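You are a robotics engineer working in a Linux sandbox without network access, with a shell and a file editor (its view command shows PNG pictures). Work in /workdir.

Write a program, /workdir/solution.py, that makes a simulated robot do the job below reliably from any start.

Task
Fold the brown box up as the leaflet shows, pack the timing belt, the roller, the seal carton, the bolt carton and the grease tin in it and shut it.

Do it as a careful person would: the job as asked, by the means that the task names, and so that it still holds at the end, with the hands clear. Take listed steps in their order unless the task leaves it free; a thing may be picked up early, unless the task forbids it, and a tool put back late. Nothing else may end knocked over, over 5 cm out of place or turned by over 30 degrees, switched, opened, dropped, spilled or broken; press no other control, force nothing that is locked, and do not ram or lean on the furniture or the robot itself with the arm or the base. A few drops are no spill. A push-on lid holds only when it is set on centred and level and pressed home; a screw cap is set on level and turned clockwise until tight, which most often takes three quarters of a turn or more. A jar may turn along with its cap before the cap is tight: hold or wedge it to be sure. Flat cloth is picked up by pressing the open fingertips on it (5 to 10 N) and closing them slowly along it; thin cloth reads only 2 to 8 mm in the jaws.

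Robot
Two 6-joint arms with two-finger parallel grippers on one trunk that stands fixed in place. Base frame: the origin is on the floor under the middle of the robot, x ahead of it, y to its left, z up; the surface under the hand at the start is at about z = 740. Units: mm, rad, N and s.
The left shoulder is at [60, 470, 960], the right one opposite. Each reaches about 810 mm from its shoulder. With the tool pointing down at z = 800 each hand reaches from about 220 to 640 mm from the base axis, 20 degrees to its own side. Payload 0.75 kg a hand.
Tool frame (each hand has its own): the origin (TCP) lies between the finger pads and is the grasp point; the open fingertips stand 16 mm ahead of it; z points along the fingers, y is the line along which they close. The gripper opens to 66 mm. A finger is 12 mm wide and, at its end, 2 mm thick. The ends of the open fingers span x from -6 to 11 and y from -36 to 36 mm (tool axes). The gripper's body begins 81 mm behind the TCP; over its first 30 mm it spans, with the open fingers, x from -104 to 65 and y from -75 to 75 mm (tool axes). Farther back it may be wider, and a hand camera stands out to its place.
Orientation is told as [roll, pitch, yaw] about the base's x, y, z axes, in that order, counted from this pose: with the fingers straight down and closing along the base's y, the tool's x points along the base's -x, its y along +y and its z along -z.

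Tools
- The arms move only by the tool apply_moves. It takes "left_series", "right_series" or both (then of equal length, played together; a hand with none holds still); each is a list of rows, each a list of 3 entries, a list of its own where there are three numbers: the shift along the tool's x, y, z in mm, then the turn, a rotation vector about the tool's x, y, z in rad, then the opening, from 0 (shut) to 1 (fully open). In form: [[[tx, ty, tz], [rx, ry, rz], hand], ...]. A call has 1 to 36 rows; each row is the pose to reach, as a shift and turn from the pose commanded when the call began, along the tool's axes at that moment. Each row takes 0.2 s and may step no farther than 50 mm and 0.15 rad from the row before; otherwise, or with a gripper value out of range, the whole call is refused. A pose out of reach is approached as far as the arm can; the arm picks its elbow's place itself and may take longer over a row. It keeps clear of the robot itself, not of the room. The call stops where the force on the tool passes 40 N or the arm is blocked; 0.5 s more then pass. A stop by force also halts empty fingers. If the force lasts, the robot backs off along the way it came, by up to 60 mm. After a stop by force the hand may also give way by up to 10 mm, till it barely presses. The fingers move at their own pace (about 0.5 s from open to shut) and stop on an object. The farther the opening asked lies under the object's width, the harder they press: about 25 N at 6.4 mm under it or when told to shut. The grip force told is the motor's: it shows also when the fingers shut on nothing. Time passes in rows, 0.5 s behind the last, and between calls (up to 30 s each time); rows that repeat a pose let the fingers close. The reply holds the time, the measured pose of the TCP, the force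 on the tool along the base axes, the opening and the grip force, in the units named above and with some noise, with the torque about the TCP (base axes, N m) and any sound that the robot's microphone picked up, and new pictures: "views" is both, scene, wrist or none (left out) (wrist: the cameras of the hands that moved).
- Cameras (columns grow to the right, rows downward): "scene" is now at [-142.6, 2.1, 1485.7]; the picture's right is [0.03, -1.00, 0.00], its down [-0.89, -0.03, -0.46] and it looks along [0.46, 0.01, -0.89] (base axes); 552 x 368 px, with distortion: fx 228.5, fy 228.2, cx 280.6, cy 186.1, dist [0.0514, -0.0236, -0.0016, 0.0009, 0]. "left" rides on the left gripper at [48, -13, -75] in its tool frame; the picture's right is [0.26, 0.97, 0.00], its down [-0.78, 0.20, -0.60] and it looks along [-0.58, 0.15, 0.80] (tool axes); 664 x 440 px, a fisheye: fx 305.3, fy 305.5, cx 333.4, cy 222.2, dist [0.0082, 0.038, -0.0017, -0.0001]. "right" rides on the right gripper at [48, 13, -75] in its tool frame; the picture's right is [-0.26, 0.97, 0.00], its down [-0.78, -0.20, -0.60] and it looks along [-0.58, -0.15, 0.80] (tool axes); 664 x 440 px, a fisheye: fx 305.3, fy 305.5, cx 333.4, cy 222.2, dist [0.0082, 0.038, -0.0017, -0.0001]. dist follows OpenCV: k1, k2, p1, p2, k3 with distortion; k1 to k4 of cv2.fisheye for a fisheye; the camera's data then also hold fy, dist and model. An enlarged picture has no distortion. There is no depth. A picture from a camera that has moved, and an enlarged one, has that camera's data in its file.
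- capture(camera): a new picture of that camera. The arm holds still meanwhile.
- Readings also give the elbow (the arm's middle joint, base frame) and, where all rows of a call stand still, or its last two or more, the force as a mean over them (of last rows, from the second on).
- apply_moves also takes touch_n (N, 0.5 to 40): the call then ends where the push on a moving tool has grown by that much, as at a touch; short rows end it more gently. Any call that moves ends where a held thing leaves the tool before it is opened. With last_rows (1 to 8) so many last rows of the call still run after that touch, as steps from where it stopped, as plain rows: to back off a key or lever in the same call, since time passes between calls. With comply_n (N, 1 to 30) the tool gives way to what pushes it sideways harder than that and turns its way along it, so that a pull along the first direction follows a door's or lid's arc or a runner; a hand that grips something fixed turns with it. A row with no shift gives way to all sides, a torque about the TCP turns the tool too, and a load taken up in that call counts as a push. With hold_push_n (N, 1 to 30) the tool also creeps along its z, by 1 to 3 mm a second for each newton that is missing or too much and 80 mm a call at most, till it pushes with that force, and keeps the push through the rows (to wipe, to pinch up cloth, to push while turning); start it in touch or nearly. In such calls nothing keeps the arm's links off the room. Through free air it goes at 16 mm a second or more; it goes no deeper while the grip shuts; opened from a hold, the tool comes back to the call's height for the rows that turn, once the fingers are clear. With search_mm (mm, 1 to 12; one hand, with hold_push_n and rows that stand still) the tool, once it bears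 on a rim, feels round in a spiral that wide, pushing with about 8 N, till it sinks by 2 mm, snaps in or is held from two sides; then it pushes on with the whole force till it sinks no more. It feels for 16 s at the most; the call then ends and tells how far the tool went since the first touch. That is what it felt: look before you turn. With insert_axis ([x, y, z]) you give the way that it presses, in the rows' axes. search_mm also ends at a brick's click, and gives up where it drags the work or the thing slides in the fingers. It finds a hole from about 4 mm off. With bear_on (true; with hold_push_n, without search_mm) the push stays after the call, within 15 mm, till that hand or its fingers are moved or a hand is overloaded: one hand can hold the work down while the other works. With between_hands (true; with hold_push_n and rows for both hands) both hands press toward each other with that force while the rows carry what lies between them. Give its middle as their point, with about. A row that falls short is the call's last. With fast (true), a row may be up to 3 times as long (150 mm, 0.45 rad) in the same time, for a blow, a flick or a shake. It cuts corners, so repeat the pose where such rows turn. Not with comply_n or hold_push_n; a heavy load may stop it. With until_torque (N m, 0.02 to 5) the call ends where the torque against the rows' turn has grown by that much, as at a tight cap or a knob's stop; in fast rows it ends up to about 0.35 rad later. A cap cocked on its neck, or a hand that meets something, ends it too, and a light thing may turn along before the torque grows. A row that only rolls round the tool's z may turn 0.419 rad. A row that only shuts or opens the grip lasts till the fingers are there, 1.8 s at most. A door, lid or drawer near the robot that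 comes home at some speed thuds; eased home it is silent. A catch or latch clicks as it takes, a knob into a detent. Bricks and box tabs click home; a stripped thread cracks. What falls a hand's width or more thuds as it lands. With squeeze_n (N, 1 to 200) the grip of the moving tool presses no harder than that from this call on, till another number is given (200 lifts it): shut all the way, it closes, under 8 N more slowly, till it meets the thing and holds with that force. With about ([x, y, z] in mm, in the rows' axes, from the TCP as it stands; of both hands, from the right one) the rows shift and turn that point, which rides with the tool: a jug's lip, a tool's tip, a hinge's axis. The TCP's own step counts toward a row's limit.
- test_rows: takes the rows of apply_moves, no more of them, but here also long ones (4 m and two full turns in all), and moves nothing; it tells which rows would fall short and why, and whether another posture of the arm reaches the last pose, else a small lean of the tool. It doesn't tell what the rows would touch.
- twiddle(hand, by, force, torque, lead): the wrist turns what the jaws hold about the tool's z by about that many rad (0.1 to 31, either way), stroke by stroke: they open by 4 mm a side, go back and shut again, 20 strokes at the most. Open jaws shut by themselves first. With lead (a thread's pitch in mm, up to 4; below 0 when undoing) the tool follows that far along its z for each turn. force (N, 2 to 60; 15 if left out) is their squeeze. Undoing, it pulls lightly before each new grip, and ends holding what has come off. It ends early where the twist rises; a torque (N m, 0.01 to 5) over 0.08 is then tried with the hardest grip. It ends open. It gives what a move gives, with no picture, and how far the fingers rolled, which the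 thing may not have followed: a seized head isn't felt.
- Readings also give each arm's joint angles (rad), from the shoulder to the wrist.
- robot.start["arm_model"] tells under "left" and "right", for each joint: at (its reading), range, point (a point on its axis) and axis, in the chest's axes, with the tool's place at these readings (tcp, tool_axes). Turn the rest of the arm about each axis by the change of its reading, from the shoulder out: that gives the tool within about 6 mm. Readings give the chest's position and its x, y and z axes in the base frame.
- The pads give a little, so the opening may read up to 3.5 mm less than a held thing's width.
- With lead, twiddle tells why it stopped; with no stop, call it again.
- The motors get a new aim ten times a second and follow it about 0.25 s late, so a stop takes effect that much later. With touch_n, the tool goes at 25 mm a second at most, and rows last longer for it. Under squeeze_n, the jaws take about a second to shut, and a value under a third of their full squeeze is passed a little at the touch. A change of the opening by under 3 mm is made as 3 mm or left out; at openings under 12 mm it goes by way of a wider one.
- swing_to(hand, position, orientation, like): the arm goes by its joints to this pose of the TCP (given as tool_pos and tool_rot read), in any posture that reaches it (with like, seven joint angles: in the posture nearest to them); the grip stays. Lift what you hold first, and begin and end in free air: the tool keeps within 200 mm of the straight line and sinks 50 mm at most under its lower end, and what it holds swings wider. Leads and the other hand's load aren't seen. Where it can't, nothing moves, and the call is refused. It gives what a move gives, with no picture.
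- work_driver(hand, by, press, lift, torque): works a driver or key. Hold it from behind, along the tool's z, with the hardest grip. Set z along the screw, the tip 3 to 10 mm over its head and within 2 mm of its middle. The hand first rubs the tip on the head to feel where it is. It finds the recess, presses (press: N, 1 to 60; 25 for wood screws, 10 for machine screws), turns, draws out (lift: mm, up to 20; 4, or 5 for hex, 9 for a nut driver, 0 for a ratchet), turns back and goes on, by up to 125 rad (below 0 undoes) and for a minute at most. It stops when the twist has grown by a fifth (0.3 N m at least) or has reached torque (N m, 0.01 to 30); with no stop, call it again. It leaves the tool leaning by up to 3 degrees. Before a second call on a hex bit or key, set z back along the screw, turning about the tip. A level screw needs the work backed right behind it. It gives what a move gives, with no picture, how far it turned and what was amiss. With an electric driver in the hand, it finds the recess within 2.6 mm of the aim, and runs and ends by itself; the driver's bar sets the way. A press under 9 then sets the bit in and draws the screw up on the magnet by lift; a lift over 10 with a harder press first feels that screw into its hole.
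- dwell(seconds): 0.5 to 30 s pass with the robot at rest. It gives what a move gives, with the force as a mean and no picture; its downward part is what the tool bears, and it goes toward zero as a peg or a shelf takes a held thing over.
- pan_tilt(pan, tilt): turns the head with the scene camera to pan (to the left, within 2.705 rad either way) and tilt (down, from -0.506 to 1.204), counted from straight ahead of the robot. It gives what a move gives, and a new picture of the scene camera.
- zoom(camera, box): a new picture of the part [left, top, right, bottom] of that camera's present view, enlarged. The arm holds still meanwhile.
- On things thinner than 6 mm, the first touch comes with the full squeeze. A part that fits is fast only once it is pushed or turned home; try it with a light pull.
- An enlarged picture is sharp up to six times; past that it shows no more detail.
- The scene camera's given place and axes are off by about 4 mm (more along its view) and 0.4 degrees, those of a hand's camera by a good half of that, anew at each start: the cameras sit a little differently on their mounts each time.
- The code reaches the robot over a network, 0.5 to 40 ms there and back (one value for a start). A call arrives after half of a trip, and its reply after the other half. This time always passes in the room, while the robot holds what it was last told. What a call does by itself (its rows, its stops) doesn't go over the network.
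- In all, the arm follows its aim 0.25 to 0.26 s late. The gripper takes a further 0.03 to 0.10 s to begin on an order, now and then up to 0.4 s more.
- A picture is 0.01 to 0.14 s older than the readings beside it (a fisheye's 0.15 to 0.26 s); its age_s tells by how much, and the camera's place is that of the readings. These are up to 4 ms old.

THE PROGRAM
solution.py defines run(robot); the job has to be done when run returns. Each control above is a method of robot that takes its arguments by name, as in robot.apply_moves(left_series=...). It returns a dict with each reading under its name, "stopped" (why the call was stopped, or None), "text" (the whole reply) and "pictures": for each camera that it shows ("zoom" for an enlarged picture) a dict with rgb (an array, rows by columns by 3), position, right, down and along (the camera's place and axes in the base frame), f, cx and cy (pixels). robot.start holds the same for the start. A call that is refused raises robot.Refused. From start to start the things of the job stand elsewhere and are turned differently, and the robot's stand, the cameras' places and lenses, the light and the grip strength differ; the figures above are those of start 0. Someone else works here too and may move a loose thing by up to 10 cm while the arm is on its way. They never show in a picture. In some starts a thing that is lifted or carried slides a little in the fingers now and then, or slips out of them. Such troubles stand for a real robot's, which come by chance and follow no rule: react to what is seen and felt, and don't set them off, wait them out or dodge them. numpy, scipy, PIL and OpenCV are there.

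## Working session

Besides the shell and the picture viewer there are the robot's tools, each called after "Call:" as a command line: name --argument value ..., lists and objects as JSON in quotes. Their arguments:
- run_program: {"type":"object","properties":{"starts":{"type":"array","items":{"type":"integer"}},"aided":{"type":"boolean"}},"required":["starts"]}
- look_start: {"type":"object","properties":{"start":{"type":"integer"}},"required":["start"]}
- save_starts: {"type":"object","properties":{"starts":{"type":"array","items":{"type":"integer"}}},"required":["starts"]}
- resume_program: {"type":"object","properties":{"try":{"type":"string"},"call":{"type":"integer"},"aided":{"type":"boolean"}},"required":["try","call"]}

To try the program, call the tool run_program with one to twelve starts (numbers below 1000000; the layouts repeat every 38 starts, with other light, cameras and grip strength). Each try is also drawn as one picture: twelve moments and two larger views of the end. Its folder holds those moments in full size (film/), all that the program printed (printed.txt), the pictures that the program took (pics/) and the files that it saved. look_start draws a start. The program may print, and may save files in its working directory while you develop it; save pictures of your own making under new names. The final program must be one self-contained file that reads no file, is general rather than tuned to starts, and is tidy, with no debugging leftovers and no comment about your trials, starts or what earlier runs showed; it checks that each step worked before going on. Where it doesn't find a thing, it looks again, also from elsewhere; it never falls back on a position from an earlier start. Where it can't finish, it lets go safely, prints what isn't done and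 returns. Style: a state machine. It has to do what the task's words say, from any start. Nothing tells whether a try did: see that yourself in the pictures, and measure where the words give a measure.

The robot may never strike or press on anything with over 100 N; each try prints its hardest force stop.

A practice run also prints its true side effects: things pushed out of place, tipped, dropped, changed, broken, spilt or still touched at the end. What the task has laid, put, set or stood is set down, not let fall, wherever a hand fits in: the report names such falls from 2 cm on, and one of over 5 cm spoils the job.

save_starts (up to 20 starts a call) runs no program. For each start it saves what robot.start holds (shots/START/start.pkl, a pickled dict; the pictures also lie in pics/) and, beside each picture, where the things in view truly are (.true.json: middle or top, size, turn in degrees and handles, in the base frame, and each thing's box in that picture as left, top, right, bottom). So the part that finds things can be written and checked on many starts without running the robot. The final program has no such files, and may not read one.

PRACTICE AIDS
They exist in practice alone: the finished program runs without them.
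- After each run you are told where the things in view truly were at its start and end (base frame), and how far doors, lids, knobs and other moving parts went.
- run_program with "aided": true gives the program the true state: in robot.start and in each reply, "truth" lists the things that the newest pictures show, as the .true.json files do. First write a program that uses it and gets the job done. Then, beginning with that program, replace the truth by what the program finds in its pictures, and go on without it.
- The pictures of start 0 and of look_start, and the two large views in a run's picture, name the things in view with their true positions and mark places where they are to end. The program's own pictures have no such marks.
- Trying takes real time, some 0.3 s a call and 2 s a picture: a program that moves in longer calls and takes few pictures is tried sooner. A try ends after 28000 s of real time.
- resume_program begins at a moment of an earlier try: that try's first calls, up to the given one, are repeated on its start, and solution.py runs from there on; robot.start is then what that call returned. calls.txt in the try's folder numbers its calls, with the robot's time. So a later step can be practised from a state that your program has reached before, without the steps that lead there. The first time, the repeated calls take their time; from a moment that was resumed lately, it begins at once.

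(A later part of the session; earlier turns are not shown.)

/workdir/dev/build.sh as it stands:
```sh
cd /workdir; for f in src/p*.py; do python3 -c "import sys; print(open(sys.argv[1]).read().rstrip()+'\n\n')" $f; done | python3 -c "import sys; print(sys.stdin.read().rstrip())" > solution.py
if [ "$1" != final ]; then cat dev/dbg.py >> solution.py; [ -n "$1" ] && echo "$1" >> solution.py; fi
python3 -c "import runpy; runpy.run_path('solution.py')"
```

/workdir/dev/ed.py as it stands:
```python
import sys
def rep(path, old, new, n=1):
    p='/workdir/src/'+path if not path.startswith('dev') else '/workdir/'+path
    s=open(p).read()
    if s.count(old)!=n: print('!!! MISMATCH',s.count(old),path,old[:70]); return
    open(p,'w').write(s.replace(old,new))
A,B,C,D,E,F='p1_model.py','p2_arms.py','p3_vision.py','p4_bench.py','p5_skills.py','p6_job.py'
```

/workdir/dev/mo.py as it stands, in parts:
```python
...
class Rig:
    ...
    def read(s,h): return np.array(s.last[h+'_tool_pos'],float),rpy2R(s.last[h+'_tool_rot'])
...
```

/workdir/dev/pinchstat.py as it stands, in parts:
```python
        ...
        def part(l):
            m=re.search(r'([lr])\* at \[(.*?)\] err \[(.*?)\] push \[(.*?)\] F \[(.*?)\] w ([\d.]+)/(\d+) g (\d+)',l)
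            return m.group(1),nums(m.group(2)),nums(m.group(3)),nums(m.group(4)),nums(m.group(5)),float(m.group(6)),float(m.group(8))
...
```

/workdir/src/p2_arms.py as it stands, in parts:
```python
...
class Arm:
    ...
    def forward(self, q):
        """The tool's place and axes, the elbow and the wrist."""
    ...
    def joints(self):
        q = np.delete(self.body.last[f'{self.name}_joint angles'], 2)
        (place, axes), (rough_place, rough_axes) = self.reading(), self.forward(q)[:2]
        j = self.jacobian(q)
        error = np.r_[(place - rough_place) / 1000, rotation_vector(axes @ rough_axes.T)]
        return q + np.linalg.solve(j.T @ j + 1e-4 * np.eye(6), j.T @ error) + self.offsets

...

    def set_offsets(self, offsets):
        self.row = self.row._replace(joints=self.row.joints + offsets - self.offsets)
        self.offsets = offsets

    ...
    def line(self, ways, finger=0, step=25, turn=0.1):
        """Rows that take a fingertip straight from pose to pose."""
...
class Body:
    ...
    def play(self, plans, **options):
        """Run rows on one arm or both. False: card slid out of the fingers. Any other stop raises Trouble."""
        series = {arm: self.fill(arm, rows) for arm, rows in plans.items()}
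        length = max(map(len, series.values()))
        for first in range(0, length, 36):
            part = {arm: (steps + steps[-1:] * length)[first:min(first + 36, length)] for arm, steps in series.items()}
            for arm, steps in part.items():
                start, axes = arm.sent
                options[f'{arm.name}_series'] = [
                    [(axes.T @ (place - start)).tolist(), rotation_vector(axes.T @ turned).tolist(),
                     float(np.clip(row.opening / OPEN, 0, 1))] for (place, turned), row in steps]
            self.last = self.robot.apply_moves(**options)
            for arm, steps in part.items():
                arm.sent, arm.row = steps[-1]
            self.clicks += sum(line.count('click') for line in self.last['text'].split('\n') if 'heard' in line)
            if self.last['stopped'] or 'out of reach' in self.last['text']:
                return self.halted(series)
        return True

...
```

Call:
resume_program --try "141_start52" --call 833 --aided true

```text
start 52: the program ran to its end; ended at 1720 s after 105 calls; force stops 1, the hardest at 43 N; side effects: none; picture: runs/144_start52/film.png
truly, at the start (base frame, mm): brown box middle [396.0, -116.0, 741.0], turned -1.0 degrees; timing belt middle [501.0, -496.0, 753.0], turned 5.0 degrees; brown box inside top [396.0, -114.0, 743.0], turned -1.0 degrees; roller middle [660.0, -323.0, 753.0], turned -17.0 degrees; seal carton middle [349.0, 329.0, 751.0], turned 73.0 degrees; bolt carton middle [726.0, 268.0, 752.0], turned 86.0 degrees; grease tin middle [540.0, 298.0, 752.0], turned -76.0 degrees; brown box left side middle [270.0, -113.0, 741.0], turned to 0.0 degrees (shut 90.0, open 0.0); brown box left front ear middle [267.0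, -230.0, 741.0], turned to -0.0 degrees (shut 90.0, open 0.0); brown box front wall middle [393.0, -231.0, 741.0], turned to -0.0 degrees (shut 90.0, open 0.0); brown box wall top middle [392.0, -259.0, 741.0], turned to -0.0 degrees (shut 90.0, open 0.0); brown box inner wall middle [391.0, -286.0, 741.0], turned to 0.0 degrees (shut 90.0, open 0.0); scrap tray middle [475.0, 660.0, 753.0], turned -90.0 degrees; brown box left back ear middle [273.0, 3.0, 741.0], turned to 0.0 degrees (shut 90.0, open 0.0); brown box back wall middle [399.0, 0.0, 741.0], turned to -0.0 degrees (shut 90.0, open 0.0); brown box right side middle [521.0, -119.0, 741.0], turned to 0.0 degrees (shut 90.0, open 0.0)
truly, at the end (base frame, mm): brown box middle [371.0, -21.0, 741.0], turned 1.0 degrees; timing belt middle [317.0, -14.0, 756.0], turned 91.0 degrees; brown box inside top [371.0, -19.0, 743.0], turned 1.0 degrees; vice jaw middle [233.0, -830.0, 950.0], slid to -0.0 (shut 0.0, open 80.0); vice screw bar middle [158.0, -830.0, 926.0], turned to -0.0 degrees (shut 0.0, open 200.0); scrap tray middle [475.0, 660.0, 753.0], turned -90.0 degrees
truly, parts that move: brown box left side turns from 90 (shut) to 0 (open) degrees: 0 at the start, 0 to 158.6 on the way, 89.4 at the end; brown box left front ear turns from 90 (shut) to 0 (open) degrees: -0 at the start, -71.2 to 147.4 on the way, 89.6 at the end; brown box front wall turns from 90 (shut) to 0 (open) degrees: -0 at the start, -0.2 to 90.6 on the way, 89.4 at the end; brown box wall top turns from 90 (shut) to 0 (open) degrees: -0 at the start, -0 to 98 on the way, 92.2 at the end; brown box inner wall turns from 90 (shut) to 0 (open) degrees: 0 at the start, 0 to 109.9 on the way, 87 at the end; brown box left back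 ear turns from 90 (shut) to 0 (open) degrees: 0 at the start, -71.1 to 156.6 on the way, 89.4 at the end; brown box back wall turns from 90 (shut) to 0 (open) degrees: -0 at the start, -0.2 to 90.5 on the way, 87.4 at the end; brown box right side turns from 90 (shut) to 0 (open) degrees: 0 at the start, 0 to 160.5 on the way, 89.4 at the end
```

```bash
cd /workdir && grep -v "^ *$" runs/143_start44/printed.txt | cut -c1-220 | tail -25; grep -v "^ *$" runs/144_start52/printed.txt | cut -c1-220 | tail -25; sed -n 470,700p src/p5_skills.py
```

```text
restored /workdir/runs/141_start44/st_1642.0_281.pkl 1642.0
== raise the lid @call 875 t=1643
  look0[876] s q=0.99 at [374.7 -18.5   0.1] err [-2.1  1.5  0.1] bw=1/0 l=-1/-0
  anchor[877] right err [-2.8 -0.1  4.5] -> [-2.5 -0.1  4.5] other [0.1 1.8 2.2] -> [-0.1  1.8  2.1] F [3. 0. 1.] -> [ 3. -0.  0.] w 65.9 dt 1.0 _anchor:2283 travel:541 approach:1185
  steady[882] w=2.5 fw=89 wt=92 iw=87 fs=89 ffe=90 fbe=87 ns=90 nfe=90
  look1[884] s q=0.99 at [375.3 -19.6  -0.2] err [-2.1  1.4 -0. ]
  steady[889] w=2.5 fw=89 wt=92 iw=87 fs=89 ffe=90 ns=89 nfe=90 nbe=89
  look2[890] s q=0.99 at [372.3 -21.   -0. ] err [-2.1  1.4  0.3] bw=1/0 l=-1/-0
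  anchor[891] left err [-1.6  1.7  1.6] -> [-2.2  0.5  1.7] other [-0.1 -0.3  0.4] -> [-0.4 -0.5  0.3] F [6. 4. 5.] -> [5. 5. 4.] w 65.5 dt 0.9 _anchor:2283 travel:541 peer:1234
  look3[894] l q=0.98 at [371.6 -21.6  -0.1] err [-1.8  1.   0.1]
  look4[919] l q=0.99 at [368.8 -21.9  -0.2] err [-2.2  1.5 -0.1] nw=92/92
  lift_lid[926] w=26.2 fw=89 wt=92 iw=87 flap=51 ffe=90 ns=89 nfe=90 nbe=90 nw=89
  look5[928] s q=0.99 at [367.5 -21.9  -0.1] err [-2.1  1.5  0.2] bw=19/18 l=4/9
  swing_lid[936] w=0.0 fw=89 wt=92 iw=87 l=16 flap=51 fwg=89 ns=89 nfe=90 nw=89
  look6[941] s q=0.99 at [366.7 -21.9  -0.1] err [-2.1  1.5  0.1] bw=39/38 l=5/6
== shut the box @call 942 t=1762
  look7[943] s q=0.99 at [366.6 -21.9  -0.1] err [-2.2  1.5  0.1] bw=39/38 l=5/6
  swing_lid[954] w=0.0 bw=90 l=67 flap=50 fs=89 fbe=90 fwg=89 ns=89 nbe=90 nw=89
  look8[955] s q=0.98 at [366.5 -22.   -0.1] err [-2.3  1.2 -0.1] l=68/67
  tuck_flap[975] w=48.1 fw=89 wt=92 iw=87 bw=87 l=93 flap=87 ffe=90 fbe=89 nbe=89
  look9[979] s q=0.99 at [366.4 -23.8   0. ] err [-2.4  0.6  0. ] l=90/93 flap=88/87
The box is folded, packed and shut.
final 
restored /workdir/runs/141_start52/st_1534.8_289.pkl 1534.8
== raise the lid @call 834 t=1536
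  look0[835] s q=0.98 at [375.6 -21.6   0.5] err [-2. -5. -1.] bw=1/0 l=-1/-0
  anchor[836] right err [-3.2  0.6  2.8] -> [-3.2  0.6  2.8] other [1.8 0.7 2.7] -> [1.5 0.7 2.6] F [3. 0. 1.] -> [3. 0. 0.] w 66.0 dt 1.0 _anchor:2283 travel:541 approach:1185
  steady[841] w=2.7 fw=89 wt=92 iw=87 fs=89 ffe=90 fbe=87 ns=90 nfe=90
  look1[843] s q=0.99 at [376.3 -22.9   0.2] err [-1.5 -5.1 -1.2]
  steady[848] w=2.7 fw=89 wt=92 iw=87 fs=89 ffe=90 ns=89 nfe=90 nbe=87
  look2[849] s q=0.99 at [376.3 -23.    0.2] err [-1.7 -4.6 -0.9] bw=1/0 l=-1/-0
  anchor[850] left err [-0.4  0.5  1.7] -> [-0.5  0.5  2. ] other [ 1.4 -0.4  0.3] -> [ 1.1 -0.5  0.4] F [7. 2. 4.] -> [5. 3. 5.] w 66.0 dt 1.0 _anchor:2283 travel:541 peer:1234
  look3[853] l q=0.99 at [375.4 -23.2  -0. ] err [-1.6 -4.6 -0.8]
  look4[878] l q=0.98 at [372.4 -24.1  -0.3] err [-2.  -4.7 -1. ] nw=91/92
  lift_lid[885] w=26.2 fw=89 wt=92 iw=87 flap=54 ffe=90 ns=89 nfe=90 nbe=88 nw=90
  look5[887] s q=0.99 at [370.9 -23.7  -0.1] err [-1.9 -4.5 -0.7] bw=19/19 l=2/8
  swing_lid[895] w=0.0 fw=89 wt=92 iw=87 l=13 flap=54 fwg=89 ns=89 nfe=90 nw=90
  look6[900] s q=0.99 at [369.5 -23.8  -0.2] err [-2.3 -4.8 -0.8] bw=40/40 l=4/4
== shut the box @call 901 t=1656
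  look7[902] s q=0.99 at [369.6 -23.8  -0.2] err [-2.2 -4.8 -0.8] bw=40/40 l=4/4
  swing_lid[913] w=0.0 bw=90 l=68 flap=53 fs=89 fbe=90 fwg=89 ns=89 nbe=90 nw=90
  look8[914] s q=0.98 at [369.6 -23.8  -0.2] err [-2.2 -4.8 -0.8] l=68/68
  tuck_flap[934] w=47.9 fw=89 wt=92 iw=87 bw=87 l=93 flap=87 ffe=90 fbe=89 nbe=89
  look9[938] s q=0.98 at [369.3 -25.9  -0. ] err [-2.1 -5.5 -0.8] l=91/93 flap=88/87
The box is folded, packed and shut.
final 

def lid_point(back, lid, along, inside):
    """Y and height of a point `along` the lid from its crease and `inside` it."""
    return (HALF_Y, 1.5) + WALL * heading(back) + along * heading(back + lid) + inside * heading(back + lid + 90)


# How an item is held: the angle between the closing line and the item's length, and the lean about that line.
Grip = namedtuple('Grip', 'across lean')
# What folding needs free, as corners in the box frame: the blank with room for fingers, and for the front roll.
ELBOW_ROOM = (((-178, -215), (178, 330)), ((-110, 0), (110, 385)), ((0, -350), (90, 0)))
BLANK = (((-155, -150), (155, 310)), ((-105, -200), (105, 358)))


def intrudes(item, box, areas, margin=0):
    flat = np.array([box.local(np.r_[point, TABLE])[:2] for point in (*item.outline(), item.foot[:2])])
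    return any(np.all((flat > np.subtract(low, margin)) & (flat < np.add(high, margin)), axis=1).any() for low, high in areas)


class Carrying(Hands):
    """Picking the items up and setting them down."""

    @staticmethod
    def grasp(item, grip, opening=OPEN):
        closing = np.r_[heading(np.degrees(item.turn) + grip.across), 0]
        axes = rotation(closing * np.radians(grip.lean)) @ tool_axes(closing)
        return Way(item.foot + 14 * UP - 4 * axes[:, 2] / axes[2, 2], axes, opening)

    def rate(self, arm, item, grip, spare, things, margin):
        """How well the arm gets at an item with this grip, opened this much wider: 1 is with ease, 0 only just."""
        way = self.grasp(item, grip, item.size[1] + spare)
        ease = arm.ease([way._replace(tip=way.tip + 80 * UP), way], Solids(self.bench.furniture))
        if ease > 0:
            ease += min(0, things.distance(arm.spheres(arm.solve(way), way.opening)) - margin) / 6
        return ease

    def plan(self, item, goals):
        """The best arm, grip and goal for taking an item to one of these goals, and their rating."""
        bench, best = self.bench, (0, None, None, None)
        walls = Solids(bench.box.solids()[1:])
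        things = Solids([*bench.box.solids()[1:], *(other.solid() for other in bench.items.values() if other is not item)])
        ways_across = () if item.tipped else range(90, 450, {'round': 30, 'square': 90}.get(item.kind.shape, 180))
        for arm, across, lean in product(self.body.arms, ways_across, (0, 10, -10, 20, -20, 30, -30, 40, -40)):
            grip, cost = Grip(across, lean), 0.005 * abs(lean)
            rating = self.rate(arm, item, grip, 14, things, 2 - 5 * bench.in_box(item)) if 1 - cost > best[0] else 0
            for rank, goal in goals(grip) if rating - cost > best[0] else ():
                both = min(rating, self.rate(arm, goal, grip, 8, walls, -2)) - cost - rank
                if both > best[0]:
                    best = both, arm, grip, goal
        return best

    def slot(self, item):
        """The item at its place in the box, or a little off it where other items crowd it."""
        box, kind = self.bench.box, item.kind
        turn = box.place[2] + np.pi / 2 * kind.closing[0]
        others = [other.outline() for other in self.bench.contents() if other is not item]
        fingers = np.array([(1, 1), (-1, 1), (-1, -1), (1, -1)]) * (8, kind.size[1] / 2 + 14) @ yaw(turn)[:2, :2].T

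        def placed(shift):
            return Item(item.name, box.at(*np.add(kind.slot, shift), CARD), turn)

        def room(shift):
            there = placed(shift)
            return (min([7, self.bench.wall_gap(there) - 5] + [gap(there.outline(), other) for other in others])
                    + min([0] + [gap(fingers + there.foot[:2], other) for other in others]) - 0.3 * np.hypot(*shift))

        return placed(max(product(range(-10, 11, 2), repeat=2), key=room))

    @staticmethod
    def either_way(goal):
        """A goal turned so that the fingers close across it, whichever way the item is held."""
        return lambda grip: [(0, Item(goal.name, goal.foot, goal.turn + np.radians(way - grip.across))) for way in (90, 270)]

    def free_spot(self, item, boxes):
        """Whether an item would stand on bare table there, clear of other items and of the box at all these places."""
        return (self.bench.on_table(item)
                and all(Solids([other.solid()]).distance(item.spheres()) > 35
                        for other in self.bench.items.values() if other.name != item.name)
                and not any(intrudes(item, box, BLANK, 12) for box in boxes)
                and not intrudes(item, boxes[-1], ELBOW_ROOM, 25))

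    def parking(self, item, boxes):
        """The item at a few free places on its own side of the table, the handy ones first."""
        side = np.sign(item.foot[1] - boxes[-1].place[1])
        handy = (item.foot + 2 * np.array([400, side * 430, TABLE])) / 3
        feet = grid((260, 150 if side > 0 else -620), (700, 620 if side > 0 else -150), 20).reshape(-1, 3)
        spots = []
        for foot in sorted(feet, key=lambda foot: np.linalg.norm(foot - handy)):
            if len(spots) < 12 and all(np.linalg.norm(foot - spot.foot) > 50 for spot in spots):
                turned = (Item(item.name, foot, turn) for turn in np.radians((0, 90, 180, 270)))
                spots += [spot for spot in turned if self.free_spot(spot, boxes)]
        return lambda grip: [(np.linalg.norm(spot.foot - handy) / 1000, spot) for spot in spots]

    def pick(self, arm, item, grip):
        """Look at the item once more from close by, take it and lift it. Returns where it was."""
        bench, way = self.bench, self.grasp(item, grip)
        arm.travel(way._replace(tip=way.tip + 75 * unit(UP - way.axes[:, 2])), bench.solids(box=True))
        found = bench.spot(bench.wrist(arm), [item.name], item.foot[:2] - 110, item.foot[:2] + 110, keen=True)
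        seen, period = bench.items[item.name], {'round': 1e-3, 'square': np.pi / 2}.get(item.kind.shape, np.pi)
        if seen.tipped:
            self.park()
            self.tug(seen, [bench.box])
            raise Trouble(f'the {item.name} had tipped over')
        seen.turn += period * round((item.turn - seen.turn) / period)
        if not found or np.linalg.norm(seen.foot - item.foot) > 15 or abs(seen.turn - item.turn) > 0.2:
            doubted, bench.doubted = bench.doubted, item.foot
            if np.linalg.norm(doubted - item.foot) > 6:
                raise Trouble(f'the {item.name} is not where it was')
            seen = item     # the head has seen it at this place twice
        way = arm.descend(self.grasp(seen, grip, item.size[1] + 14), (45, 30, 18, 6))
        arm.move(way, way._replace(opening=0, rows=4), squeeze_n=200)
        if not -7 < arm.width - item.size[1] < 4:
            raise Trouble(f'the {item.name} is not in the fingers')
        place, axes = arm.forward(arm.row.joints)[:2]
        arm.load = np.c_[(seen.spheres()[:, :3] - place) @ axes, seen.spheres()[:, 3]]
        del bench.items[item.name]
        return seen

    def set_down(self, arm, goal, grip, height):
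        """Carry the held item to its goal, lower it till it bears and let go."""
        way = self.grasp(goal, grip, 0)
        arm.travel(way._replace(tip=way.tip + height * UP), self.bench.solids(box=True), margin=min(15, height / 2))
        if not -7 < arm.width - goal.size[1] < 6:
            arm.load = arm.load[:0]
            raise Trouble(f'the {goal.name} slipped out of the fingers')
        way = arm.descend(way, np.arange(height - 10, 3, -14))
        arm.move(way._replace(push=-3 * UP, rows=4))
        self.bench.items[goal.name], arm.load = goal, arm.load[:0]
        way = way._replace(opening=min(OPEN, arm.width + 9))
        arm.move(way._replace(rows=4), way._replace(tip=way.tip + 75 * UP))

    def carry(self, item, arm, grip, goal):
        """Take an item to its goal; if that fails with the item still held, put it back."""
        source = self.pick(arm, item, grip)
        height = 72 if self.bench.in_box(source) or self.bench.in_box(goal) else 44
        try:
            arm.shift(height * UP)
            self.set_down(arm, goal, grip, height)
        except Trouble:
            if len(arm.load) and arm.width > item.size[1] - 7:
                arm.shift(max(0, TABLE + 90 - arm.tip()[2]) * UP)
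                self.set_down(arm, source, grip, height)
            raise

    def tug_step(self, arm, item, boxes):
        """A short straight way for an item toward open table within easy reach."""
        bench = self.bench
        others = [other.solid() for other in bench.items.values() if other is not item]
        things = Solids([*bench.furniture, *bench.box.solids(), *others])

        def room(step):
            return things.distance(item.moved(step + 8 * UP).spheres())

        def merit(step):
            there = item.moved(step)
            return (200 * bench.on_table(there) + 60 * self.free_spot(there, boxes) + 2 * min(room(step), 30)
                    - abs(np.linalg.norm((there.foot - arm.shoulder)[:2]) - 430))

        ways = product(np.degrees(item.turn) + np.array([90, 270]), [45]) if item.tipped else product(range(0, 360, 15), (25, 50, 90))
        steps = [length * np.r_[heading(way), 0] for way, length in ways]
        steps = [step for step in steps if (item.foot + step)[0] > max(bench.edge, 225) + 25
                 and all(room(share * step) > min(0, room(ZERO)) - 1 - 8 * item.tipped for share in (0.15, 0.4, 0.7, 1))]
        if not steps:
            raise Trouble(f'the {item.name} cannot be reached')
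        return max(steps, key=merit)

    def tug(self, item, boxes):
        """Draw an item that can't be gripped to a better place: hooked from behind, or else by its top.

        Drawn sideways by its top, an item that stands on its edge lies down.
        """
        bench, arm = self.bench, self.left if item.foot[1] > boxes[-1].place[1] else self.right
        step, card, opening = self.tug_step(arm, item, boxes), Solids(bench.box.solids()), 0 if item.tipped else 20
        inward = unit((arm.shoulder - item.foot) * (1, 1, 0))
        behind = unit(step) * (22 + 1 / np.abs(2 * unit(step) @ yaw(item.turn) / item.size).max())
        hands = [*product(np.outer((1, -1), np.cross(UP, inward)), (0, 20, 35, 43, 50)),
                 *product([*bench.box.axes.T[:2], *-bench.box.axes.T[:2]], [0])]

        def ways(option):
            (closing, lean), hooked = option
            tip = item.foot + (item.size[2] + 5 * np.sin(np.radians(lean))) * UP - hooked * (behind + 13 * UP)
            start = Way(tip, tool_axes(closing, lean * inward), opening)
            return [start, start._replace(tip=tip + step + 10 * hooked * unit(step))]

        def liking(option):
            (_, lean), hooked = option
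            poses = [q for q in map(arm.solve, ways(option)) if q is not None]
            return hooked - 0.005 * lean + min([0] + [card.distance(arm.spheres(q, opening)) - 6 * hooked for q in poses]) / 3

        del bench.items[item.name]
        option = self.easiest(arm, product(hands, [0] if item.tipped else [1, 0]), ways, liking)
        (start, end), hooked = ways(option), option[1]
        self.approach(arm, start._replace(tip=start.tip + 45 * UP))
        bias, press = arm.descend(start, (38, 22 if hooked else 10)).tip - start.tip, 6 * (hooked - 1) * UP
        arm.move(start._replace(tip=start.tip + bias, push=press),
                 end._replace(tip=end.tip + bias, push=2 * unit(step) + press), step=6)
        self.lift_off(arm)
        bench.items[item.name] = item.moved(step)

    def locate(self, name):
        """Find an item afresh: from the head, else with the hands' cameras from several places."""
        bench = self.bench
        if not bench.find_items([name], keen=True):
            return bench.items[name]
        for arm, (x, y) in product(self.body.arms, ((330, 400), (520, 400), (330, 200), (500, 200), (380, 60), (450, 60))):
            way = Way(np.array([x, -arm.sign * y, TABLE + 170]), tool_axes(EY, -20 * EX), OPEN)
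            way = way._replace(axes=tool_axes(-EY, 5 * EX)) if x < 400 else way
            if arm.ease([way], bench.solids(box=True)) > 0.3:
                arm.travel(way, bench.solids(box=True))
                found = bench.spot(bench.wrist(arm), [name], keen=True)
                self.park(arm)
                if found:
                    return bench.items[name]
        bench.items.pop(name, None)
        raise Trouble(f'the {name} cannot be found')

    def put_aside(self, item, boxes):
        rating, *how = self.plan(item, self.parking(item, boxes))
        if rating > 0.1:
            self.carry(item, *how)
        else:
            self.tug(item, boxes)
        self.park()
```

```bash
cd /workdir && cat > /tmp/e.py <<'E'
exec(open('/workdir/dev/ed.py').read())
rep(B, """            for arm, steps in part.items():
                arm.sent, arm.row = steps[-1]
            self.clicks += sum(line.count('click') for line in self.last['text'].split('\\n') if 'heard' in line)
            if self.last['stopped'] or 'out of reach' in self.last['text']:
""", """            short = 'out of reach' in self.last['text']
            for arm, steps in part.items():
                arm.sent, arm.row = steps[-1]
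                arm.adrift |= short
            self.clicks += sum(line.count('click') for line in self.last['text'].split('\\n') if 'heard' in line)
            if self.last['stopped'] or short and any(arm.miss() > 8 for arm in part):
""")
rep(B, """    def set_offsets(self, offsets):""", """    def miss(self):
        \"\"\"How far the hand is from where it is meant to be.\"\"\"
        return np.linalg.norm(self.forward(self.joints())[0] - self.forward(self.row.joints)[0])

    def set_offsets(self, offsets):""")
E
python3 /tmp/e.py && sh dev/build.sh "MAX_FAIL=12"
```

```text
(no output)
```

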